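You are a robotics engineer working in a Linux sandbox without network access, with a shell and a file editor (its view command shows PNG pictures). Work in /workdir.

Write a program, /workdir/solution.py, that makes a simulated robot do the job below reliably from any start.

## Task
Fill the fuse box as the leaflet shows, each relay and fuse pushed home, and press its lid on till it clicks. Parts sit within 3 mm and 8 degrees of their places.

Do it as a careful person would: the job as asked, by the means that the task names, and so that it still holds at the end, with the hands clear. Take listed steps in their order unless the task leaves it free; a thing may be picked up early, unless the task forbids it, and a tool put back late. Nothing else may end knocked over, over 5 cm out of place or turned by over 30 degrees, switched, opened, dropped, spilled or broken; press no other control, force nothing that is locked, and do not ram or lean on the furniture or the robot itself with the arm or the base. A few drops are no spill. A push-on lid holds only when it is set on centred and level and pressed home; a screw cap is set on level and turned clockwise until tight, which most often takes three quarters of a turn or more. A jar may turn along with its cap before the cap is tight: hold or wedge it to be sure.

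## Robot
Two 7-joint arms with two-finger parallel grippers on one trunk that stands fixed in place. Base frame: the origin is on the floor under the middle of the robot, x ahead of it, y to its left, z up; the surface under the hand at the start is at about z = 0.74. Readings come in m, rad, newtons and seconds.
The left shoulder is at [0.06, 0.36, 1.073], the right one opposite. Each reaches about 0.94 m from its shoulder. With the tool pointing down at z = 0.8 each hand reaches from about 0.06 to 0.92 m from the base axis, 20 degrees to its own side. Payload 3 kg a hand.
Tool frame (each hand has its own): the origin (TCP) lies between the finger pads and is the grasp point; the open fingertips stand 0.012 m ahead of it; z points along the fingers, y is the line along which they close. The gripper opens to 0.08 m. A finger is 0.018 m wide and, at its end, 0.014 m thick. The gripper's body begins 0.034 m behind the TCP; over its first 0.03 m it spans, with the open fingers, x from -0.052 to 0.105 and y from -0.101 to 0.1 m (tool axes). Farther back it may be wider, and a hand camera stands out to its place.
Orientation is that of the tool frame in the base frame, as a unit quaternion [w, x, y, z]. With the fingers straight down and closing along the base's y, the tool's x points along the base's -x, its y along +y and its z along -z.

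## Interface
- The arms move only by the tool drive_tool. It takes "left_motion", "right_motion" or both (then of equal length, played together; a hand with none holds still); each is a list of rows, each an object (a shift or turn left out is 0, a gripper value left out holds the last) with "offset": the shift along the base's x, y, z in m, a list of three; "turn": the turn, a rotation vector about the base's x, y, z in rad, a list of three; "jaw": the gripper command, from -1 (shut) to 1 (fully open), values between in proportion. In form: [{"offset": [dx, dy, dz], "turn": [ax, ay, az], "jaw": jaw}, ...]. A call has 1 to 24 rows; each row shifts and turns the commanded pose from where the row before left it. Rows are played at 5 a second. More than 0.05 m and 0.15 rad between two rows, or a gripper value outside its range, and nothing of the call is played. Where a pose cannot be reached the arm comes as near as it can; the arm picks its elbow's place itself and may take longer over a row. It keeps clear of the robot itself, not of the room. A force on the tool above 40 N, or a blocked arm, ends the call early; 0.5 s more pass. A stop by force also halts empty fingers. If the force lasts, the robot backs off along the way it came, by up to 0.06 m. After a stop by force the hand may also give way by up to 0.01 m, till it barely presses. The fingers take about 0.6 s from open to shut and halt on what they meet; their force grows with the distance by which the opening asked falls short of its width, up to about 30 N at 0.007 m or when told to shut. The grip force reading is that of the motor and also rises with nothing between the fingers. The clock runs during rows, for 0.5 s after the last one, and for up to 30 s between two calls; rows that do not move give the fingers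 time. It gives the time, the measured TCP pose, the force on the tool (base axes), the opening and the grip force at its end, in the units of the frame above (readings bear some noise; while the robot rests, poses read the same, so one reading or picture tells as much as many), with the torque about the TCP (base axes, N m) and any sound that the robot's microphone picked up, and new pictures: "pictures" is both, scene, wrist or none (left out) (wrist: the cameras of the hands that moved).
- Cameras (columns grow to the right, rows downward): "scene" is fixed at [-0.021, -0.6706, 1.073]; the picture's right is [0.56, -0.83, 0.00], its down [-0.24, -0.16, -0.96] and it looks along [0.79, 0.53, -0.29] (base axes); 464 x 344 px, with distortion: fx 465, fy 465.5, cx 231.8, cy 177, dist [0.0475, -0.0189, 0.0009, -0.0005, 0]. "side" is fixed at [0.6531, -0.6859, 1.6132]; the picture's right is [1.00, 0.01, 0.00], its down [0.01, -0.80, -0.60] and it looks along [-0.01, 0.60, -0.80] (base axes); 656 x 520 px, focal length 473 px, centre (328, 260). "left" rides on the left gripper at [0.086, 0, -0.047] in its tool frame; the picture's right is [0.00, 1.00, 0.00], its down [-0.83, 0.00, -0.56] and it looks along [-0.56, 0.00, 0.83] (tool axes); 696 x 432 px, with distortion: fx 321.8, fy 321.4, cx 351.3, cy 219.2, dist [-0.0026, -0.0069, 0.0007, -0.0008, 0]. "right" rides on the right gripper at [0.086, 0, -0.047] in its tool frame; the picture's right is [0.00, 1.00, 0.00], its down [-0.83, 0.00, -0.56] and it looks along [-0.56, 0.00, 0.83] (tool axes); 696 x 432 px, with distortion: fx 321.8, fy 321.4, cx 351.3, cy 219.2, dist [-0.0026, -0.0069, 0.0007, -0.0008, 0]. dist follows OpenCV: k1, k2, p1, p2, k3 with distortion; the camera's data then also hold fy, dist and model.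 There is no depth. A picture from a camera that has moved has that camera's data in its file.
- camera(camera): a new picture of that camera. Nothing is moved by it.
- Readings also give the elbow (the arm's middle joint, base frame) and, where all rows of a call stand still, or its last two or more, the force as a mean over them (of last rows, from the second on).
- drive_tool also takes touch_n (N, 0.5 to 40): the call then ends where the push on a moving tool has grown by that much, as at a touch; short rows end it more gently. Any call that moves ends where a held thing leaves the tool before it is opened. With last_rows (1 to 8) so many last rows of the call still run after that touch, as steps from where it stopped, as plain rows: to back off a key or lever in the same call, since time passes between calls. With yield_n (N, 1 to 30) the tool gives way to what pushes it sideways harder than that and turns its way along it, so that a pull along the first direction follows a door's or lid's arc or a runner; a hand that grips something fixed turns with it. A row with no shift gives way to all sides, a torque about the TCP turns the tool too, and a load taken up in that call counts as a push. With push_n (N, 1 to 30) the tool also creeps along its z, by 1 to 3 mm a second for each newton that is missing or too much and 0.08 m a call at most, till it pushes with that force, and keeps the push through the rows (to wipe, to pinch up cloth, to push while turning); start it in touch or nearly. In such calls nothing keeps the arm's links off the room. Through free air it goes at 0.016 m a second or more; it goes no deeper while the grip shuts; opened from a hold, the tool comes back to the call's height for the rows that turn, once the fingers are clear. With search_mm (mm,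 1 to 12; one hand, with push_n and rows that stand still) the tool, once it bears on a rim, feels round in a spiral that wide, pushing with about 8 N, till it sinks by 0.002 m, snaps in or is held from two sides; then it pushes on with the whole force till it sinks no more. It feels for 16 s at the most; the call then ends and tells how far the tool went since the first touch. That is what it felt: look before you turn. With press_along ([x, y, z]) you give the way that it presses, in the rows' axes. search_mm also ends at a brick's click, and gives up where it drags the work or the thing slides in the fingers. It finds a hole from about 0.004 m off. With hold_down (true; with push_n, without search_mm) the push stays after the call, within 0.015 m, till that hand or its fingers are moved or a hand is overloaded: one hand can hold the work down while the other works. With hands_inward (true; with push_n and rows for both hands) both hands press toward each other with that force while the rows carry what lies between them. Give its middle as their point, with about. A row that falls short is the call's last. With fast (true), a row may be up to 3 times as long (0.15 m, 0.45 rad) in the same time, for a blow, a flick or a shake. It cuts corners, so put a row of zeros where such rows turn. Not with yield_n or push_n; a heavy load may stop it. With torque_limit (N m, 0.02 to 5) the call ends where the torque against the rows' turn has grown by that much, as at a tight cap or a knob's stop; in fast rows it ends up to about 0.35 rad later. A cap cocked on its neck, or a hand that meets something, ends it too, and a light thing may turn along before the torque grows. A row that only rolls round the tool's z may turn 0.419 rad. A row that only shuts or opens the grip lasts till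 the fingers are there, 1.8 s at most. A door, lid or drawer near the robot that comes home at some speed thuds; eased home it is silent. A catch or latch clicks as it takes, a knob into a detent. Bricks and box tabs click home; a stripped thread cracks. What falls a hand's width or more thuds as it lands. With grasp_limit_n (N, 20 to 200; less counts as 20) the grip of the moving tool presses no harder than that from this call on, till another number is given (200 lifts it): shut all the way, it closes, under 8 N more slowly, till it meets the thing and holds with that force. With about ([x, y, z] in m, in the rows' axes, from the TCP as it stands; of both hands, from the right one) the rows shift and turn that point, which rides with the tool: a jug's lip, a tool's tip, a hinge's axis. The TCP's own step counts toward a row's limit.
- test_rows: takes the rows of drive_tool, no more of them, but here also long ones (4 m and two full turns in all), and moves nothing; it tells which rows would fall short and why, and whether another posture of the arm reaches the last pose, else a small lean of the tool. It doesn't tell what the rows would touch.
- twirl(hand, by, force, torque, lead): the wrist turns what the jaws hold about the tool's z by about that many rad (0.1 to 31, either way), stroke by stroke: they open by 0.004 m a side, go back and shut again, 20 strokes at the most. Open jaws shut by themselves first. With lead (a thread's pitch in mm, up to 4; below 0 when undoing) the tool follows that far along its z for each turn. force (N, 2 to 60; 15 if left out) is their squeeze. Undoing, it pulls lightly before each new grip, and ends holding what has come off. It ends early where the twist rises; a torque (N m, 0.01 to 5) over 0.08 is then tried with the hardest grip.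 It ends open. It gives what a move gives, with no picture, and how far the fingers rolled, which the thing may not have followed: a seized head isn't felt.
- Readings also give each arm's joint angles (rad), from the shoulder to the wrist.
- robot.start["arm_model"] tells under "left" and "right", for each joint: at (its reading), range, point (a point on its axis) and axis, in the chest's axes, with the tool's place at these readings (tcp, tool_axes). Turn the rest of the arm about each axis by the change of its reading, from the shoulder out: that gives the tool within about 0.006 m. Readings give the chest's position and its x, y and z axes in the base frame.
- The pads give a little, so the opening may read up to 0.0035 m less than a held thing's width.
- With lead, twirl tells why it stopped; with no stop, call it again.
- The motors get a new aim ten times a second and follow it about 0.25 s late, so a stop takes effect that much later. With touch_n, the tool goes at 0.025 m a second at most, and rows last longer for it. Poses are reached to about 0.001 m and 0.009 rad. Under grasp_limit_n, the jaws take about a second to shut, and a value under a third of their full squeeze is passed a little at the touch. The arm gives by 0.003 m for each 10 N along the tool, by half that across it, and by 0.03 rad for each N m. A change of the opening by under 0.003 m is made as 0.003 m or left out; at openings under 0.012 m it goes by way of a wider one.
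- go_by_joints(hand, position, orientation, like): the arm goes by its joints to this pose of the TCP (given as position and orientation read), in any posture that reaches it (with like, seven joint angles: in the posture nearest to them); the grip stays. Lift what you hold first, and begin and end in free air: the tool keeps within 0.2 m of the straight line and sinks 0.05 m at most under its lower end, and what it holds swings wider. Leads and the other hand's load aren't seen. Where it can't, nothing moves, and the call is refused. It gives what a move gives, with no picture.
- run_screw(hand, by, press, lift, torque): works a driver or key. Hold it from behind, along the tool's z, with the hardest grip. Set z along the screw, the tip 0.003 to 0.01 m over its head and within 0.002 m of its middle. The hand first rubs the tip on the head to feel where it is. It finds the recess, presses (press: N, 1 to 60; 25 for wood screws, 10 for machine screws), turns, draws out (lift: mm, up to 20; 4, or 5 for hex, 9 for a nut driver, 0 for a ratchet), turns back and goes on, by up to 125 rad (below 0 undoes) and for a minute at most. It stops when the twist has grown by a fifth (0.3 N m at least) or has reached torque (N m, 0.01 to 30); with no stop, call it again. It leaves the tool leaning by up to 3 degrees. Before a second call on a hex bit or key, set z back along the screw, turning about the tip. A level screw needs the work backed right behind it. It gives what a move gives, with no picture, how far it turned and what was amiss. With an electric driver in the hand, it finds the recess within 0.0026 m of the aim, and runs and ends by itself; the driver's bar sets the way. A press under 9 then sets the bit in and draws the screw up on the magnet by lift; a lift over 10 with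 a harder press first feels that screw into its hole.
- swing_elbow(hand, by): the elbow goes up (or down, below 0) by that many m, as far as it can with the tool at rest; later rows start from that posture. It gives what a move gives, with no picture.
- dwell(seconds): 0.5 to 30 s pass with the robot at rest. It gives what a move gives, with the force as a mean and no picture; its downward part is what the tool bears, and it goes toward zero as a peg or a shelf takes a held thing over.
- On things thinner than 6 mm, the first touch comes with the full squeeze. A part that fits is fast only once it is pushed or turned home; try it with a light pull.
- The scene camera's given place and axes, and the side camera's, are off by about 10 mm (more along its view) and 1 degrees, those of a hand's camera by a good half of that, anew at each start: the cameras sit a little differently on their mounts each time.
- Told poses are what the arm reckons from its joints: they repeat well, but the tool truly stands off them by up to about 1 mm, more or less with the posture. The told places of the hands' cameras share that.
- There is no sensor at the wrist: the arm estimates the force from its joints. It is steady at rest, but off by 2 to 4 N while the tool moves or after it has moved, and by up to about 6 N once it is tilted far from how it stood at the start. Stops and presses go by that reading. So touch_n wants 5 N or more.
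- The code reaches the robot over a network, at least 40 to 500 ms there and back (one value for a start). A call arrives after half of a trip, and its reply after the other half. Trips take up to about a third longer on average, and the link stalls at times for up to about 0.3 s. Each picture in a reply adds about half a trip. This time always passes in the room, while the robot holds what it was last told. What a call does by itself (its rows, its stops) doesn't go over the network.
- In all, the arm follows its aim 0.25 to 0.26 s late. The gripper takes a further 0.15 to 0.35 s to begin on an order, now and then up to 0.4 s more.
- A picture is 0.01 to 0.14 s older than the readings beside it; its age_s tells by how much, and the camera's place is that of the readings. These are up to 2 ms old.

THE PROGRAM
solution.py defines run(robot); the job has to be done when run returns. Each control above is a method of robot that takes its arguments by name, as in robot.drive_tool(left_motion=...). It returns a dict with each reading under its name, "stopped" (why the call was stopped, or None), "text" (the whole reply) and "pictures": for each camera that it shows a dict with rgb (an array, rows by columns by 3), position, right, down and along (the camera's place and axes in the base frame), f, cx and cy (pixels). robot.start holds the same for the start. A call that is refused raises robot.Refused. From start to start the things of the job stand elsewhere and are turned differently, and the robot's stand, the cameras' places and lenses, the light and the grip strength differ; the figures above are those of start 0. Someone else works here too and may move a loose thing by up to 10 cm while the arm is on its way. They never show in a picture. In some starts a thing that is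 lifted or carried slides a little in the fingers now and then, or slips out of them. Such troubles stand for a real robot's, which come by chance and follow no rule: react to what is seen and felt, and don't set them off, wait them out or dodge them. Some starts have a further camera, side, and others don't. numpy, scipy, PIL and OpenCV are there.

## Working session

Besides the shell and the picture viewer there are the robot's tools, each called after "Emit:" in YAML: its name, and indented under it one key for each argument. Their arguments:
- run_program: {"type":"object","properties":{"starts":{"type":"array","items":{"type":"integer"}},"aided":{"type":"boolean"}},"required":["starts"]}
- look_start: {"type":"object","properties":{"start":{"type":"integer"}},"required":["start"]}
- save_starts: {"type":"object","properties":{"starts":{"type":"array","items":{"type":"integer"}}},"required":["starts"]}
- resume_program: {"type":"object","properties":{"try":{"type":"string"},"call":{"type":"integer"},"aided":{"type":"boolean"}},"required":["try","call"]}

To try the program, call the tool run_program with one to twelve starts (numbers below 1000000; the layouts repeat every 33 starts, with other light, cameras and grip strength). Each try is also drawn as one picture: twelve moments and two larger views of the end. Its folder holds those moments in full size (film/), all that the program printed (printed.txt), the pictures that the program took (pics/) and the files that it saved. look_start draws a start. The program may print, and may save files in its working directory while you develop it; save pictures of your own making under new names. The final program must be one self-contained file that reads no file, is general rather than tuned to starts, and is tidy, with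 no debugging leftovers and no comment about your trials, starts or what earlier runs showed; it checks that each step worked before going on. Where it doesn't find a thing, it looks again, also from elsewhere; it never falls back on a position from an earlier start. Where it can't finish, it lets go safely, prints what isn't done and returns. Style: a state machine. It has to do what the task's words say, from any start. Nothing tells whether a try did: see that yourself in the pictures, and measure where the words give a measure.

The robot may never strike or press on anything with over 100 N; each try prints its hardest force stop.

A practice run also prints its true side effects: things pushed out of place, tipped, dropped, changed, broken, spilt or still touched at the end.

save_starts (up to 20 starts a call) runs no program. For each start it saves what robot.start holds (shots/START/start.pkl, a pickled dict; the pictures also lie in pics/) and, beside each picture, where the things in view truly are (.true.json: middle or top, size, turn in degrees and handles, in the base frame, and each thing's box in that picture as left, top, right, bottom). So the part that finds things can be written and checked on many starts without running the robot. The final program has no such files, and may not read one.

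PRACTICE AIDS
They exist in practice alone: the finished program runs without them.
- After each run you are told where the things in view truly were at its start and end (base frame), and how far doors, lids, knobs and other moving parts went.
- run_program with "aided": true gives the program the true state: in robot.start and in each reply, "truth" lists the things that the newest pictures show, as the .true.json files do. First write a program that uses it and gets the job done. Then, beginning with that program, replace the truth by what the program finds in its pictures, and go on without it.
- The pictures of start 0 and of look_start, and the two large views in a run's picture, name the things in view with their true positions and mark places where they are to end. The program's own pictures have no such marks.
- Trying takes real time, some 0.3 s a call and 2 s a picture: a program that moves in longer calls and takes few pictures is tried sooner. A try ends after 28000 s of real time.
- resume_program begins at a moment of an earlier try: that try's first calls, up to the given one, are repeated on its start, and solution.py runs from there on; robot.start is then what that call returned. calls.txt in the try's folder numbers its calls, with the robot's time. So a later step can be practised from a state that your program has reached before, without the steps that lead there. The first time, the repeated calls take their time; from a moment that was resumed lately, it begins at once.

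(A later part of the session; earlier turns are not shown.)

```bash
cd /workdir && ls -la . src runs && cat src/a_core.py src/b_model.py
```

```text
.:
total 144
drwxr-xr-x  8 agent agent  4096 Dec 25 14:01 .
drwxr-xr-x 22 root  root   4096 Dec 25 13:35 ..
-rw-r--r--  1 agent agent   584 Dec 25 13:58 allbox.py
-rw-r--r--  1 agent agent   940 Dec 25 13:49 boxfit.py
-rw-r--r--  1 agent agent  3090 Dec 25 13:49 bundle.py
-rw-r--r--  1 agent agent  2293 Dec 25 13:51 bundle2.py
-rw-r--r--  1 agent agent  2039 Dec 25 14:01 dev_survey.py
-rw-r--r--  1 agent agent  1590 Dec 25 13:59 env0.py
-rw-r--r--  1 agent agent  1278 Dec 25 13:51 he.py
-rw-r--r--  1 agent agent     0 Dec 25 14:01 log.txt
-rw-r--r--  1 agent agent   805 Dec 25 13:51 mounts.pkl
-rw-r--r--  1 agent agent  1165 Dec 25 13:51 parts0.py
drwxr-xr-x  2 agent agent  4096 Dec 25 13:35 pics
-rw-r--r--  1 agent agent 12904 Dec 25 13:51 pnp.pkl
-rw-r--r--  1 agent agent 13362 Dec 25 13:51 pnp2.pkl
drwxr-xr-x  9 agent agent  4096 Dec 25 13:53 runs
drwxr-xr-x 35 agent agent  4096 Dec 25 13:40 shots
-rw-r--r--  1 agent agent   442 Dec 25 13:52 show.py
-rw-r--r--  1 agent agent 22181 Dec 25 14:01 solution.py
drwxr-xr-x  2 agent agent  4096 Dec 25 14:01 src
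drwxr-xr-x  3 agent agent  4096 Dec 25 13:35 start0
-rw-r--r--  1 agent agent   769 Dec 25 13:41 tr.py
-rw-r--r--  1 agent agent  1807 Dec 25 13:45 util.py
drwxr-xr-x  2 agent agent  4096 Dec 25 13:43 v
-rw-r--r--  1 agent agent  2075 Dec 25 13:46 xlib.py
-rw-r--r--  1 agent agent  1655 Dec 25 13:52 xlib2.py

runs:
total 36
drwxr-xr-x 9 agent agent 4096 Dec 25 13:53 .
drwxr-xr-x 8 agent agent 4096 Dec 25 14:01 ..
drwxr-xr-x 4 agent agent 4096 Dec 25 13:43 003_start0
drwxr-xr-x 4 agent agent 4096 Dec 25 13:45 004_start0
drwxr-xr-x 4 agent agent 4096 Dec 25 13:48 005_start0
drwxr-xr-x 4 agent agent 4096 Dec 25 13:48 005_start1
drwxr-xr-x 4 agent agent 4096 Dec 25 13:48 005_start2
drwxr-xr-x 4 agent agent 4096 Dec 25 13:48 005_start3
drwxr-xr-x 4 agent agent 4096 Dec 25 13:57 006_start0

src:
total 36
drwxr-xr-x 2 agent agent 4096 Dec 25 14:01 .
drwxr-xr-x 8 agent agent 4096 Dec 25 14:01 ..
-rw-r--r-- 1 agent agent 6250 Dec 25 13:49 a_core.py
-rw-r--r-- 1 agent agent 2596 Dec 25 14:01 b_model.py
-rw-r--r-- 1 agent agent 5696 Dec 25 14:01 c_box.py
-rw-r--r-- 1 agent agent 5600 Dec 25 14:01 f_arms.py
"""Fill the fuse box as the leaflet shows and press its lid on.

The parts lie on their sides. One hand picks a part up, the other takes it by
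its head and pushes it into its socket. Everything is located with the two hand
cameras, which are first calibrated on the socket outlines printed on the box.
Lengths are in metres and angles in radians unless a name says otherwise.
"""
import itertools
import math
from dataclasses import dataclass, field

import cv2
import numpy as np
from scipy import ndimage
from scipy.optimize import least_squares
from scipy.spatial.transform import Rotation

MM = 1e-3
DEG = math.pi / 180
EX, EY, EZ = np.eye(3)
HANDS = ("left", "right")
SIDE = {"left": 1.0, "right": -1.0}
OTHER = {"left": "right", "right": "left"}


# ---------------------------------------------------------------- geometry

def vec(*values):
    return np.array(values, float)


def unit(v):
    return v / max(np.linalg.norm(v), 1e-12)


def wrap(angle, period=2 * math.pi):
    return (angle + period / 2) % period - period / 2


def rot(rotvec):
    return cv2.Rodrigues(np.asarray(rotvec, float))[0]


def rotvec_of(matrix):
    return Rotation.from_matrix(matrix).as_rotvec()


class Pose:
    """A rigid placement: position p and axes as the columns of R."""

    def __init__(self, p=(0, 0, 0), R=np.eye(3)):
        self.p, self.R = np.array(p, float), np.array(R, float)

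    def __matmul__(self, other):
        return Pose(self.p + self.R @ other.p, self.R @ other.R)

    def inv(self):
        return Pose(-self.R.T @ self.p, self.R.T)

    def of(self, points):
        """Own coordinates to outer ones."""
        return np.asarray(points, float) @ self.R.T + self.p

    def into(self, points):
        """Outer coordinates to own ones."""
        return (np.asarray(points, float) - self.p) @ self.R

    def moved(self, shift):
        return Pose(self.p + shift, self.R)

    def nudged(self, twist):
        """Shifted and turned along its own axes by six small numbers."""
        return self @ Pose(twist[:3], rot(twist[3:]))

    @property
    def yaw(self):
        return math.atan2(self.R[1, 0], self.R[0, 0])


def flat_pose(x, y, z, yaw):
    return Pose((x, y, z), rot(EZ * yaw))


def pointing_down(yaw=0.0, pitch=0.0):
    """Tool axes. At yaw 0 the camera looks away from the robot; pitch raises its view."""
    return rot(EZ * yaw) @ rot(-EY * pitch) @ np.diag([-1.0, 1.0, -1.0])


def box_corners(low, high):
    return np.array(list(itertools.product(*zip(low, high))), float)


# ----------------------------------------------------------------- cameras

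class View:
    """One picture, with the tool pose it was taken from and the camera's mount."""

    def __init__(self, picture, hand, told_mount, mount, opening):
        self.hand, self.opening, self.rgb = hand, opening, picture["rgb"]
        self.focal = vec(picture["f"], picture.get("fy", picture["f"]))
        self.centre = vec(picture["cx"], picture["cy"])
        self.dist = np.array(picture.get("dist", np.zeros(5)), float)
        axes = np.array([picture["right"], picture["down"], picture["along"]], float).T
        told = Pose(picture["position"], Rotation.from_matrix(axes).as_matrix())
        self.tool = told @ told_mount.inv()
        self.pose = self.tool @ mount
        self.size = vec(self.rgb.shape[1], self.rgb.shape[0])
        self._grey = None

    @property
    def grey(self):
        if self._grey is None:
            self._grey = cv2.cvtColor(self.rgb, cv2.COLOR_RGB2GRAY).astype(np.float32)
        return self._grey

    def project(self, points, pose=None):
        q = (pose or self.pose).into(points)
        depth = np.maximum(q[..., 2], 1e-3)
        x, y = np.clip(q[..., 0] / depth, -2, 2), np.clip(q[..., 1] / depth, -2, 2)
        k1, k2, p1, p2, k3 = self.dist
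        r = np.minimum(x * x + y * y, 2.5)
        gain = 1 + r * (k1 + r * (k2 + r * k3))
        bent = np.stack([x * gain + 2 * p1 * x * y + p2 * (r + 2 * x * x),
                         y * gain + p1 * (r + 2 * y * y) + 2 * p2 * x * y], -1)
        return bent * self.focal + self.centre

    def rays(self, pixels):
        pixels = np.asarray(pixels, float)
        matrix = np.array([[self.focal[0], 0, self.centre[0]], [0, self.focal[1], self.centre[1]], [0, 0, 1]])
        flat = cv2.undistortPoints(pixels.reshape(-1, 1, 2), matrix, self.dist).reshape(-1, 2)
        return (np.c_[flat, np.ones(len(flat))] @ self.pose.R.T).reshape(pixels.shape[:-1] + (3,))

    def on_level(self, pixels, height):
        rays = self.rays(pixels)
        return self.pose.p + rays * ((height - self.pose.p[2]) / np.minimum(rays[..., 2:], -1e-3))

    def inside(self, pixels, margin=2):
        return np.all((pixels >= margin) & (pixels <= self.size - 1 - margin), -1)

    def scale_at(self, point):
        """Pixels per metre at a point."""
        return self.focal[0] / max(self.pose.into(point)[2], 0.02)


def sample(image, pixels):
    """Bilinear samples of an image at an array of (column, row) pairs."""
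    shape = pixels.shape[:-1]
    flat = pixels.reshape(-1, 2).astype(np.float32)
    count = len(flat)
    if count == 0:
        return np.zeros(shape + image.shape[2:], image.dtype)
    grid = np.resize(flat, (-(-count // 256), 256, 2))
    out = cv2.remap(image, grid, None, cv2.INTER_LINEAR, borderMode=cv2.BORDER_REPLICATE)
    return out.reshape((-1,) + image.shape[2:])[:count].reshape(shape + image.shape[2:])


def peak_offsets(response, steps):
    """Place and height of each row's highest value, between the samples."""
    rows = np.arange(len(response))
    best = np.clip(response.argmax(1), 1, response.shape[1] - 2)
    before, at, after = (response[rows, best + k] for k in (-1, 0, 1))
    bend = np.minimum(before - 2 * at + after, -1e-6)
    shift = np.clip(0.5 * (before - after) / bend, -1, 1)
    return steps[best] + shift * (steps[1] - steps[0]), np.where((at >= before) & (at >= after), at, 0)


def image_normals(view, points, tangents, pose=None):
    pixels = view.project(points, pose)
    along = view.project(points + tangents * 0.2 * MM, pose) - pixels
    along /= np.maximum(np.linalg.norm(along, axis=-1, keepdims=True), 1e-9)
    return pixels, np.stack([-along[..., 1], along[..., 0]], -1)


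# ------------------------------------------------- what the things look like

@dataclass(frozen=True)
class Kind:
    """A kind of part. Its frame lies where body and contacts meet, z points to
    its head, and x runs from the front of the box to the back once it is seated."""
    name: str
    body: tuple        # size of the housing in mm
    contacts: tuple    # (x, y, size x, size y) of each blade or plug in mm
    contact_mm: float
    metal: str         # colour of the contacts; empty for a plug of the housing's colour
    outline: tuple     # size of the white outline round its socket in mm
    giver_mm: float    # place along z of the fingers that pick it up
    taker_mm: float    # place along z of the fingers that take it over

    @property
    def size(self):
        return vec(*self.body) * MM

    @property
    def contact(self):
        return self.contact_mm * MM


SQUARE = Kind("square relay", (28, 28, 25),
              ((8.6, 0, 1.4, 6.3), (-8.6, 0, 1.4, 6.3), (0, 8.6, 6.3, 1.4), (0, -8.6, 6.3, 1.4)),
              12, "brass", (30.1, 30.1), 3.0, 24.0)
NARROW = Kind("narrow relay", (23, 15.5, 25), ((7, 0, 1.4, 6.3), (0, 0, 1.4, 6.3), (-7, 0, 1.4, 6.3)),
              12, "brass", (25.1, 17.6), 0.5, 25.5)
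CARTRIDGE = Kind("cartridge fuse", (12, 14, 19), ((0, 0, 9.6, 11.6),), 8, "", (11.5, 13.5), -2.5, 21.5)
MAXI = Kind("maxi fuse", (9, 29, 21.5), ((0, 8, 1.2, 8), (0, -8, 1.2, 8)),
            12.5, "tin", (11.1, 31.1), 0.5, 21.5)


@dataclass(frozen=True)
class Socket:
    kind: Kind
    colour: str
    x_mm: float
    y_mm: float

    @property
    def place(self):
        return Pose((self.x_mm * MM, self.y_mm * MM, 0))

    def __str__(self):
        return f"{self.colour} {self.kind.name} (socket at {self.x_mm:g}, {self.y_mm:g} mm)"


# Steps 2 to 5 of the leaflet, each from left to right, in the frame of the box's deck.
LEAFLET_STEPS = (
    [Socket(SQUARE, c, 44, y) for c, y in zip(("black", "grey", "black", "grey"), (81, 27, -27, -81))],
    [Socket(NARROW, c, 0, y) for c, y in zip(("blue", "brown", "blue"), (95, 66, 37))],
    [Socket(CARTRIDGE, c, 0, y)
     for c, y in zip(("pink", "green", "yellow", "pink", "green"), (4, -21, -46, -71, -96))],
    [Socket(MAXI, c, -44, y)
     for c, y in zip(("red", "yellow", "green", "blue", "green", "orange"), (90, 54, 18, -18, -54, -90))],
)
SOCKETS = [socket for step in LEAFLET_STEPS for socket in step]
DECK_HEIGHT = 50 * MM

# The camera as the data sheet places it in the tool frame.
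TOLD_MOUNT = Pose((0.086, 0, -0.047), rot(-EY * 34.3 * DEG) @ rot(EZ * 90 * DEG))
TIP = 12 * MM
```

```bash
cd /workdir && cat src/c_box.py src/f_arms.py dev_survey.py
```

```text
# ------------------------------------------- finding the box and the mounts

def outline_points(sockets, count=6):
    """Points on the printed socket outlines, and the lines' directions there."""
    points, tangents = [], []
    for socket in sockets:
        half = vec(*socket.kind.outline, 0) * MM / 2
        for across, along in ((EX, EY), (EY, EX)):
            for side, t in itertools.product((-1, 1), np.linspace(-0.8, 0.8, count)):
                points.append(socket.place.p + half * (side * across + t * along))
                tangents.append(along)
    return np.array(points), np.array(tangents)


def rough_box(view, table_z):
    """Best match of the socket outlines in a picture: (score, pose of the deck)."""
    half = np.array([70, 120])
    template = np.zeros(2 * half, np.float32)
    marks = np.round(outline_points(SOCKETS, 60)[0][:, :2] / MM).astype(int) + half
    template[marks[:, 0], marks[:, 1]] = 1
    template = cv2.GaussianBlur(template, (0, 0), 1.2)
    template -= cv2.GaussianBlur(template, (0, 0), 4)
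    ahead = view.on_level(view.centre, table_z)
    grid = np.stack(np.meshgrid(np.arange(-260, 260), np.arange(-400, 400), 0, indexing="ij"), -1)[:, :, 0] * MM

    def match(height, yaw):
        frame = flat_pose(ahead[0], ahead[1], height, yaw)
        pixels = view.project(frame.of(grid))
        lines = cv2.morphologyEx(np.log(sample(view.grey, pixels) + 20), cv2.MORPH_TOPHAT, np.ones((5, 5)))
        scores = cv2.matchTemplate(np.minimum(lines, 0.5) * view.inside(pixels), template, cv2.TM_CCOEFF_NORMED)
        row, column = np.unravel_index(scores.argmax(), scores.shape)
        return float(scores[row, column]), frame @ Pose(grid[row + half[0], column + half[1]])

    deck = table_z + DECK_HEIGHT
    best = max((match(deck, yaw * DEG) for yaw in range(-9, 10, 3)), key=lambda m: m[0])
    return max((match(deck + dz * MM, best[1].yaw + turn * DEG)
                for dz in (-12, -6, 0, 6, 12) for turn in (-1, 0, 1)), key=lambda m: m[0])


def find_lines(view, points, tangents, reach, pose=None):
    """Nearest bright line to each point: its pixel, the normal, and whether it showed."""
    pixels, normals = image_normals(view, points, tangents, pose)
    steps = np.arange(-reach - 2, reach + 2.01, 0.5)
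    profile = sample(view.grey, pixels[:, None] + normals[:, None] * steps[None, :, None])
    response = -ndimage.gaussian_filter1d(profile, 1.6, axis=1, order=2)[:, 3:-3]
    offsets, height = peak_offsets(response, steps[3:-3])
    return pixels + normals * offsets[:, None], normals, view.inside(pixels, reach + 3) & (height > 0.8)


def camera_over_deck(view, guess):
    """The camera's pose in the deck's frame from the outlines alone, or None."""
    pose = guess
    plain = [socket for socket in SOCKETS if socket.kind is not CARTRIDGE]
    for sockets, reach in ((plain, 6), (plain, 4), (plain, 2), (SOCKETS, 1.5)):
        points, tangents = outline_points(sockets)
        found, normals, seen = find_lines(view, points, tangents, reach, pose)
        if seen.sum() < 100:
            return None

        def misses(twist):
            return ((view.project(points[seen], pose.nudged(twist)) - found[seen]) * normals[seen]).sum(1)

        fit = least_squares(misses, np.zeros(6), loss="cauchy", f_scale=reach / 6, x_scale=[MM] * 3 + [0.005] * 3)
        pose = pose.nudged(fit.x)
    return pose if np.mean(np.abs(fit.fun) < 0.4) > 0.6 else None


def pad_edges(opening):
    """Edges of the finger pads that face the camera, and the way to their dark side."""
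    points, tangents, inward = [], [], []
    for side in (-1, 1):
        for z in np.linspace(-4, 6, 6):
            points.append(vec(8.8, side * (opening / MM / 2 + 9.3), z) * MM)
            tangents.append(EZ)
            inward.append(-side * EY)
        for y in np.linspace(2, 8, 6):
            points.append(vec(8.8, side * (opening / MM / 2 + y), 10.0) * MM)
            tangents.append(EY)
            inward.append(-EZ)
    return np.array(points), np.array(tangents), np.array(inward)


def find_pad_edges(view, mount):
    points, tangents, inward = pad_edges(view.opening)
    pixels, normals = image_normals(view, points, tangents, mount)
    normals *= np.sign(((pixels - view.project(points + inward * MM, mount)) * normals).sum(1))[:, None]
    steps = np.arange(-10, 10.01, 0.5)
    profile = sample(view.grey, pixels[:, None] + normals[:, None] * steps[None, :, None])
    offsets, height = peak_offsets(ndimage.gaussian_filter1d(profile, 2, axis=1, order=1), steps)
    seen = (height > 3) & view.inside(pixels)
    return points[seen], (pixels + normals * offsets[:, None])[seen], normals[seen]


def solve_mount(sightings, deck):
    """Camera mount and deck pose that agree with several (view, camera over deck) pairs
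    and with the places of the fingers in those views."""
    guess = np.r_[np.zeros(6), deck.p, deck.yaw]
    pads = []

    def misses(x):
        mount, deck = TOLD_MOUNT.nudged(x[:6]), flat_pose(*x[6:])
        out = [x[:3] / 0.02, x[3:6] / 0.03]
        for view, camera in sightings:
            seen = view.tool @ mount @ camera.inv()
            out += [(seen.p - deck.p) / (0.25 * MM), rotvec_of(seen.R @ deck.R.T) / (0.1 * DEG)]
        for view, points, found, normals in pads:
            out.append(((view.project(points, mount) - found) * normals).sum(1) / 1.5)
        return np.concatenate(out)

    guess = least_squares(misses, guess, x_scale=MM).x
    pads = [(view, *find_pad_edges(view, TOLD_MOUNT.nudged(guess[:6]))) for view, _ in sightings]
    guess = least_squares(misses, guess, x_scale=MM, loss="soft_l1").x
    return TOLD_MOUNT.nudged(guess[:6]), flat_pose(*guess[6:])


# --------------------------------------------------------------- the arms

SHOULDER = {hand: vec(0.06, 0.36 * SIDE[hand], 1.073) for hand in HANDS}
FULL_OPENING = 0.08


def arm_state(hand, pose):
    """Distance from shoulder to wrist, and the last joint's angle, at a tool pose."""
    away = pose.into(SHOULDER[hand]) + EZ * 0.207
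    stretch = math.hypot(math.hypot(away[0], away[1]) - 0.088, away[2])
    roll = wrap(SIDE[hand] * math.atan2(away[1], away[0]) + 45 * DEG) - 45 * DEG
    return stretch, roll


def in_reach(hand, pose, slack=0.0):
    stretch, roll = arm_state(hand, pose)
    return 0.3 < stretch < 0.705 - slack and -195 * DEG < roll < 103 * DEG


def lean_and_yaw(hand, pose):
    """A tool's axes as a lean from straight down and a yaw inside the wrist's range."""
    axis = np.cross(-EZ, pose.R[:, 2])
    lean = unit(axis) * math.atan2(np.linalg.norm(axis), -pose.R[2, 2])
    yaw = Pose(R=rot(-lean) @ pose.R @ pointing_down().T).yaw
    away = pose.p - SHOULDER[hand]
    middle = math.atan2(away[1], away[0]) - SIDE[hand] * 45 * DEG
    return lean, middle + wrap(yaw - middle)


def glide(hand, start, end, step=0.045, turn=0.135):
    """Poses from start (left out) to end, never turning through the wrist's stop."""
    (lean0, yaw0), (lean1, yaw1) = lean_and_yaw(hand, start), lean_and_yaw(hand, end)
    if np.linalg.norm(rotvec_of(end.R @ start.R.T)) < 20 * DEG:
        yaw1 = yaw0 + wrap(yaw1 - yaw0)
    swing = math.hypot(np.linalg.norm(lean1 - lean0), yaw1 - yaw0) * 1.05
    count = max(1, math.ceil(max(np.linalg.norm(end.p - start.p) / step, swing / turn)))
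    while True:
        poses = [Pose(start.p + (end.p - start.p) * t,
                      rot(lean0 + (lean1 - lean0) * t) @ pointing_down(yaw0 + (yaw1 - yaw0) * t))
                 for t in np.arange(1, count + 1) / count]
        if all(np.linalg.norm(rotvec_of(b.R @ a.R.T)) < 0.148 for a, b in zip([start] + poses, poses)):
            return poses
        count += 1


class Blocked(Exception):
    """A move through free air did not get to its end."""


class Arms:
    """The robot's controls, in the frame that the calibrated cameras measure in."""

    def __init__(self, robot):
        self.robot, self.reading = robot, robot.start
        self.mount = {hand: TOLD_MOUNT for hand in HANDS}
        self.frame_shift = {hand: np.zeros(3) for hand in HANDS}
        self.bias = {hand: np.zeros(3) for hand in HANDS}
        self.ordered = {hand: self.told(hand) for hand in HANDS}
        self.sounds = []

    def told(self, hand):
        w, x, y, z = self.reading[hand + "_orientation"]
        return Pose(self.reading[hand + "_position"], Rotation.from_quat([x, y, z, w]).as_matrix())

    def pose(self, hand):
        return self.told(hand).moved(self.bias[hand])

    def aim(self, hand):
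        return self.ordered[hand].moved(self.bias[hand])

    def opening(self, hand):
        return self.reading[hand + "_gripper_width"]

    def force(self, hand):
        return np.array(self.reading[hand + "_force"], float)

    def view_of(self, reply, hand):
        view = View(reply["pictures"][hand], hand, TOLD_MOUNT, self.mount[hand], self.opening(hand))
        view.tool = view.tool.moved(self.frame_shift[hand])
        view.pose = view.pose.moved(self.frame_shift[hand])
        return view

    def look(self, hand):
        view = self.view_of(self.robot.camera(camera=hand), hand)
        self.bias[hand] = view.tool.p - self.told(hand).p
        return view

    def rows(self, start, poses):
        return [{"offset": (b.p - a.p).tolist(), "turn": rotvec_of(b.R @ a.R.T).tolist()}
                for a, b in zip([start] + poses, poses)]

    def play(self, motions, **options):
        self.reading = self.robot.drive_tool(**{hand + "_motion": rows for hand, rows in motions.items()}, **options)
        if self.reading.get("heard"):
            self.sounds.append(str(self.reading["heard"]))
        return self.reading["stopped"]

    def follow(self, paths, openings=None, step=0.045, **options):
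        """Leads each hand through its list of poses. Returns why it stopped early, if it did."""
        motions = {}
        for hand, path in paths.items():
            stops = [self.aim(hand)] + path
            poses = [pose for a, b in zip(stops, stops[1:]) for pose in glide(hand, a, b, step)]
            motions[hand] = self.rows(stops[0], poses)
            if openings and hand in openings:
                motions[hand][0]["jaw"] = jaw_command(openings[hand])
        length = max(len(rows) for rows in motions.values())
        motions = {hand: rows + [{}] * (length - len(rows)) for hand, rows in motions.items()}
        stopped = None
        for first in range(0, length, 24):
            stopped = stopped or self.play({h: rows[first:first + 24] for h, rows in motions.items()}, **options)
        for hand, path in paths.items():
            if not stopped and np.linalg.norm(self.pose(hand).p - path[-1].p) > 15 * MM:
                stopped = "fell short"
            self.ordered[hand] = self.told(hand) if stopped else path[-1].moved(-self.bias[hand])
        return stopped

    def set_opening(self, hand, opening):
        self.play({hand: [{"jaw": jaw_command(opening)}]})
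        return self.opening(hand)


def jaw_command(opening):
    return float(np.clip(2 * opening / FULL_OPENING - 1, -1, 1))


def aimed_at(target, axes, distance):
    """The tool pose with these axes whose camera has the target a little above its middle."""
    sight = TOLD_MOUNT.of(vec(0, -0.09, 1) * distance)
    return Pose(target - axes @ sight, axes)


import pickle
LOG=open('log.txt','w')
def log(*a): print(*a,file=LOG,flush=True)
np.set_printoptions(suppress=True,linewidth=200,precision=3)
def run(robot):
    A=Arms(robot); V=[A.view_of(robot.start,h) for h in HANDS]
    tags=['start','start']
    sc,deck=max((rough_box(v,.74) for v in V),key=lambda m:m[0]); log(sc,deck.p,deck.yaw)
    def see(h,tag):
        v=A.look(h); V.append(v); tags.append(tag); log(h,tag,v.tool.p,np.array(arm_state(h,v.tool)),A.reading[h+'_joint angles']); return v
    def park(h): return Pose((0.40,0.42*SIDE[h],1.0),pointing_down())
    def cam_at(p,R): return Pose(p-R@TOLD_MOUNT.p,R)
    log(A.follow({h:[park(h)] for h in HANDS}))
    for h in HANDS:
        s=SIDE[h]; b=deck.p
        for p,yaw,pit in (((-.22,.33,.30),0,0),((-.02,.36,.28),-90,-25),((-.02,.1,.28),-90,-25),((-.24,.13,.26),0,-20)):
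            T=cam_at(b+vec(p[0],p[1]*s,p[2]),pointing_down(yaw*s*DEG,pit*DEG))
            log(A.follow({h:[T]}),in_reach(h,T)); see(h,'survey')
        for yaw,pit,roll,w in ((0,5,0,.08),(40,-15,0,.05),(-45,-10,-20,.05),(-90,10,0,.08),(-90,-20,0,.08)):
            R=pointing_down(yaw*s*DEG,pit*DEG)@rot(EX*roll*s*DEG)
            T=aimed_at(b,R,.21)
            while not in_reach(h,T,.01): T=T.moved(unit((SHOULDER[h]-T.p)*(1,1,0))*.01)
            log(A.follow({h:[T]},{h:w})); see(h,'box')
        log(A.follow({h:[A.aim(h).moved(EZ*.05),park(h)]}))
    if deck.p[0]<.6 and deck.p[1]<-.08:
      for x in np.arange(.82,.88,.01):
        T=Pose((x,-.36,.76),pointing_down()); log(x,arm_state('right',T),robot.test_rows(right_motion=A.rows(A.aim('right'),[T]))['text'])
    h='right'
    for p,yaw,pit in (((.05,-.30,.25),0,0),((.1,-.45,.25),45,0)):
        T=cam_at(deck.p+vec(*p),pointing_down(yaw*DEG,pit*DEG))
        while not in_reach(h,T,.01): T=T.moved(unit((SHOULDER[h]-T.p)*(1,1,0))*.01)
        log(A.follow({h:[T]})); see(h,'lid')
    for v in V: v._grey=None
    pickle.dump([dict(v.__dict__,tool=(v.tool.p,v.tool.R),pose=None,tag=t) for v,t in zip(V,tags)],open('views.pkl','wb'))
```

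```bash
cd /workdir && cat util.py tr.py boxfit.py bundle.py env0.py parts0.py
```

```text
import pickle, json, glob, numpy as np, cv2
from PIL import Image
def start(i): return pickle.load(open(f'/workdir/shots/{i}/start.pkl','rb'))
def save(n,a,s=1):
    if s!=1: a=cv2.resize(a,None,fx=s,fy=s,interpolation=cv2.INTER_CUBIC)
    Image.fromarray(a).save(f'/workdir/v/{n}.png')
def grid(ims,cols):
    h=max(i.shape[0] for i in ims); w=max(i.shape[1] for i in ims)
    rows=(len(ims)+cols-1)//cols
    o=np.zeros((rows*h,cols*w,3),np.uint8)
    for k,i in enumerate(ims):
        o[k//cols*h:k//cols*h+i.shape[0],k%cols*w:k%cols*w+i.shape[1]]=i
    return o
from scipy.spatial.transform import Rotation as Rot
def qmat(q): return Rot.from_quat([q[1],q[2],q[3],q[0]]).as_matrix()
def proj(s,P):
    R=np.array([s['right'],s['down'],s['along']]); q=(P-s['position'])@R.T
    x,y=q[...,0]/q[...,2],q[...,1]/q[...,2]
    k1,k2,p1,p2,k3=s.get('dist',np.zeros(5)); r=x*x+y*y; g=1+k1*r+k2*r*r+k3*r**3
    return np.stack([s['f']*(x*g+2*p1*x*y+p2*(r+2*x*x))+s['cx'],s.get('fy',s['f'])*(y*g+p1*(r+2*y*y)+2*p2*x*y)+s['cy']],-1)
def rect(s,O,U,V,ur,vr,res,grid_=None):
    u=np.arange(ur[0],ur[1],res); v=np.arange(vr[0],vr[1],res)
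    P=np.array(O)+u[None,:,None]*np.array(U)+v[:,None,None]*np.array(V)
    m=proj(s,P).astype(np.float32)
    im=cv2.remap(s['rgb'],m[...,0],m[...,1],cv2.INTER_CUBIC)
    if grid_:
        for a in np.arange(np.ceil(ur[0]/grid_),ur[1]/grid_):
            c=int(round((a*grid_-ur[0])/res)); im[::3,min(c,im.shape[1]-1)]=(255,0,0) if a else (0,255,0); cv2.putText(im,str(int(round(a*grid_*1000))),(c+2,12),0,.4,(255,255,0))
        for a in np.arange(np.ceil(vr[0]/grid_),vr[1]/grid_):
            c=int(round((a*grid_-vr[0])/res)); im[min(c,im.shape[0]-1),::3]=(255,0,0) if a else (0,255,0); cv2.putText(im,str(int(round(a*grid_*1000))),(2,c-2),0,.4,(255,255,0))
    return im
from util import *
def truth(i):
    o={}
    for f in glob.glob(f'/workdir/shots/{i}/pics/*.true.json'):
        for t in json.load(open(f))['things']:
            o[(t['name'],tuple(t['centre']))]=t
    return list(o.values())
if __name__=='__main__':
    import collections
    for i in range(33):
        T=truth(i)
        print(i,len(T),dict(collections.Counter(t['name'] for t in T)),[ (t['name'][:4],t['tilt'],t['foot_top_z']) for t in T if t.get('tilt',0)<88 or t['foot_top_z'][0]>0.7415])
    keys=set()
    for i in range(33):
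        for t in truth(i): keys|=set(t)
    print(keys)
    import collections
    c=collections.Counter((t['name'],round(t['foot_top_z'][1]-t['foot_top_z'][0],3)) for i in range(33) for t in truth(i))
    print(sorted(c.items()))
import sys; sys.path.insert(0,'src')
from a_core import *
import util,pickle
def told_mount():
    a=math.radians(34.3); al=vec(-math.sin(a),0,math.cos(a)); r=EY; d=np.cross(al,r)
    return Pose((0.086,0,-0.047),np.array([r,d,al]).T)
TM=told_mount()
def load(run):
    S=pickle.load(open(f'runs/{run}/shots.pkl','rb')); V=[]
    for s in S:
        if s['cam'] in HANDS:
            v=View(s,s['cam'],TM,TM,s['read'][s['cam']+'_gripper_width']); v.tag=s['tag']; v.read=s['read']; V.append(v)
    return V
if __name__=='__main__':
    o=[]
    for i in range(4):
        for v in load(f'005_start{i}'):
            T=Pose(v.read[v.hand+'_position'],util.qmat(v.read[v.hand+'_orientation']))
            d=T.inv()@v.tool; o.append(np.r_[d.p*1e3,rotvec_of(d.R)/DEG,v.hand=='left',i])
    o=np.array(o)
    for i in range(4):
      for h in (0,1):
        k=(o[:,6]==h)&(o[:,7]==i); print(i,h,o[k,:6].mean(0).round(2),o[k,:6].std(0).round(2))
from boxfit import *
np.set_printoptions(suppress=True,linewidth=200,precision=3)
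# params: centres (x,y) of 18 sockets, sizes of 4 kinds
K=['sq']*4+['nr']*3+['ca']*5+['mx']*6
C0=np.array([(44,y) for y in (81,27,-27,-81)]+[(0,y) for y in (94,65,36)]+[(0,y) for y in (3,-22,-47,-72,-97)]+[(-44,y) for y in (90,54,18,-18,-54,-90)],float)*MM
S0={'sq':(30.5,30.5),'nr':(25,17.7),'ca':(14.3,16.3),'mx':(11.2,31.2)}
kinds=list(S0)
def lines(C,S,n=6):
    P=[];T=[];I=[]
    for i,(c,k) in enumerate(zip(C,K)):
        h=np.array(S[kinds.index(k)])/2
        for ax in (0,1):
            for sg in (-1,1):
                for t in np.linspace(-.8,.8,n):
                    p=np.zeros(3);p[ax]=c[ax]+sg*h[ax];p[1-ax]=c[1-ax]+t*h[1-ax]
                    P.append(p);T.append(np.eye(3)[1-ax]);I.append(i)
    return np.array(P),np.array(T),np.array(I)
S0a=np.array([S0[k] for k in kinds])*MM
def template(res):
    im=np.zeros((int(.14/res),int(.24/res)),np.float32)
    for c,k in zip(C0,K):
        h=np.array(S0[k])*MM/2
        a=((c-h+(.07,.12))/res*16).astype(int)[::-1];b=((c+h+(.07,.12))/res*16).astype(int)[::-1]
        cv2.rectangle(im,tuple(a.tolist()),tuple(b.tolist()),1,1,cv2.LINE_8,4)
    return cv2.GaussianBlur(im,(0,0),1.2)
def coarse(v,z):
    res=.001;best=(-1,)
    t=template(res); t-=cv2.GaussianBlur(t,(0,0),4)
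    for yaw in np.arange(-8,8.1,1)*DEG:
        F=flat_pose(.64,0,z,yaw)
        gx,gy=np.meshgrid(np.arange(-.15,.15,res),np.arange(-.3,.3,res),indexing='ij')
        px=v.project(F.of(np.stack([gx,gy,0*gx],-1)))
        g=np.log(sample(v.grey,px)+20); g=cv2.morphologyEx(g,cv2.MORPH_TOPHAT,np.ones((5,5))); g=np.minimum(g,.5)*v.inside(px)
        m=cv2.matchTemplate(g.astype(np.float32),t,cv2.TM_CCORR)
        i,j=np.unravel_index(m.argmax(),m.shape)
        if m[i,j]>best[0]: best=(m[i,j],F@Pose((-.15+i*res+.07,-.3+j*res+.12,0)))
    return best
def ridges(v,pose,P,T,rng):
    px,n=image_normals(v,P,T,pose)
    st=np.arange(-rng-2,rng+2.01,.5)
    pr=sample(v.grey,px[:,None]+n[:,None]*st[None,:,None])
    r=-ndimage.gaussian_filter1d(pr,1.6,axis=1,order=2)[:,3:-3]
    o,h=peak_offsets(r,st[3:-3])
    ok=v.inside(px,rng+3)&(h>1.5)
    return px+n*o[:,None],n,ok
def pnp(v,pose,P,T,rngs=(6,4,2,2)):
    for rng in rngs:
        q,n,ok=ridges(v,pose,P,T,rng)
        f=lambda d:((v.project(P[ok],pose.nudged(d))-q[ok])*n[ok]).sum(1)
        r=least_squares(f,np.zeros(6),loss='cauchy',f_scale=rng/6,x_scale=[1e-3]*3+[5e-3]*3)
        pose=pose.nudged(r.x)
    return pose,np.mean(np.abs(r.fun)<.4),ok.sum()
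if __name__=='__main__':
  out={}
  P,T,I=lines(C0,S0a); k=np.array([K[i]!='ca' for i in I]);P,T=P[k],T[k]
  for run in range(4):
    V=[v for v in load(f'005_start{run}') if v.tag=='box']
    for j,v in enumerate(V):
        best=max((coarse(v,z) for z in (.785,.79,.795,.8)),key=lambda b:b[0])
        pose,fr,n=pnp(v,best[1].inv()@v.pose,P,T)
        B=v.pose@pose.inv()
        print(run,v.hand,round(float(best[0])),round(fr,2),n,B.p,rotvec_of(B.R)/DEG)
        if fr>.6: out[run,j]=(pose.p,pose.R)
  pickle.dump(out,open('pnp.pkl','wb'))
from bundle import *
M=pickle.load(open('mounts.pkl','rb'))
def cal(run,k):
    V=load(run)
    for v in V: v.pose=v.tool@TM.nudged(M[k,v.hand])
    return V
def rectv(v,F,ur,vr,res,g=.01,gamma=.6):
    a,b=np.meshgrid(np.arange(*ur,res),np.arange(*vr,res))
    px=v.project(F.of(np.stack([a,b,0*a],-1)))
    im=sample(v.rgb,px)*v.inside(px)[...,None]; im=(255*(im/255.)**gamma).astype(np.uint8)
    for k in np.arange(np.ceil(ur[0]/g),ur[1]/g):
        c=min(int(round((k*g-ur[0])/res)),im.shape[1]-1); im[::6,c]=(255,0,0); cv2.putText(im,str(int(round(k*g*1e3))),(c+1,12),0,.35,(255,255,0))
    for k in np.arange(np.ceil(vr[0]/g),vr[1]/g):
        c=min(int(round((k*g-vr[0])/res)),im.shape[0]-1); im[c,::6]=(255,0,0); cv2.putText(im,str(int(round(k*g*1e3))),(1,c-1),0,.35,(255,255,0))
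    return im
YX=np.array([[0,1,0],[1,0,0],[0,0,-1.]]); YZ=np.array([[0,0,1],[1,0,0],[0,1,0.]]); XZ=np.array([[1,0,0],[0,0,-1],[0,1,0.]])
if __name__=='__main__':
    V=cal('005_start0',0); W=cal('003_start0',0)
    o=[rectv(V[4],Pose((.635,-.05,.79),YX),(-.15,.15),(-.1,.1),.00032),
       rectv(V[4],Pose((.635,-.05,.746),YX),(-.15,.15),(-.1,.1),.00032),
       rectv(V[8],Pose((.635-.07,-.05,.74),YZ),(-.15,.15),(-.01,.06),.00032),
       rectv(V[5],Pose((.635,-.05-.115,.74),XZ),(-.1,.1),(-.01,.06),.00022),
       ]
    o=[np.vstack([o[0],o[2]]),np.vstack([o[1],np.pad(o[3],((0,0),(0,o[1].shape[1]-o[3].shape[1]),(0,0)))])]
    p=[rectv(W[9],Pose((.635,-.05,.76),YX),(-.37,-.1),(-.08,.1),.0003),rectv(V[9],Pose((.635,-.05,.76),YX),(-.37,-.1),(-.08,.1),.0003)]
    util.save('a',util.grid(o+p,2))
from bundle import *
from tr import truth
M=pickle.load(open('mounts.pkl','rb'))
def rectv(v,F,ur,vr,res,g=.005):
    a,b=np.meshgrid(np.arange(*ur,res),np.arange(*vr,res))
    im=sample(v.rgb,v.project(F.of(np.stack([a,b,0*a],-1)))); im=(255*(im/255.)**.75).astype(np.uint8)
    for k in np.arange(np.ceil(ur[0]/g),ur[1]/g): im[::5,min(int(round((k*g-ur[0])/res)),im.shape[1]-1)]=(255,0,0) if k else (0,0,255)
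    for k in np.arange(np.ceil(vr[0]/g),vr[1]/g): im[min(int(round((k*g-vr[0])/res)),im.shape[0]-1),::5]=(255,0,0) if k else (0,0,255)
    return im
if __name__=='__main__':
  ims={}
  for run in (0,2,3):
    V=load(f'005_start{run}')
    for v in V: v.pose=v.tool@TM.nudged(M[run,v.hand])
    for t in truth(run):
        if t['tilt']!=90: continue
        c=np.array(t['centre']);c[2]=t['foot_top_z'][1]
        def sc(v):
            d=unit(v.pose.p-c); return v.inside(v.project(c),60)*v.scale_at(c)*d[2]**4
        v=max(V,key=sc)
        ims.setdefault(t['name'],[]).append((sc(v),rectv(v,flat_pose(*c,t['yaw']*DEG),(-.024,.024),(-.024,.024),.0001)))
  util.save('a',util.grid([i[1] for k in ims for i in sorted(ims[k],key=lambda a:-a[0])[:4]],4))
```

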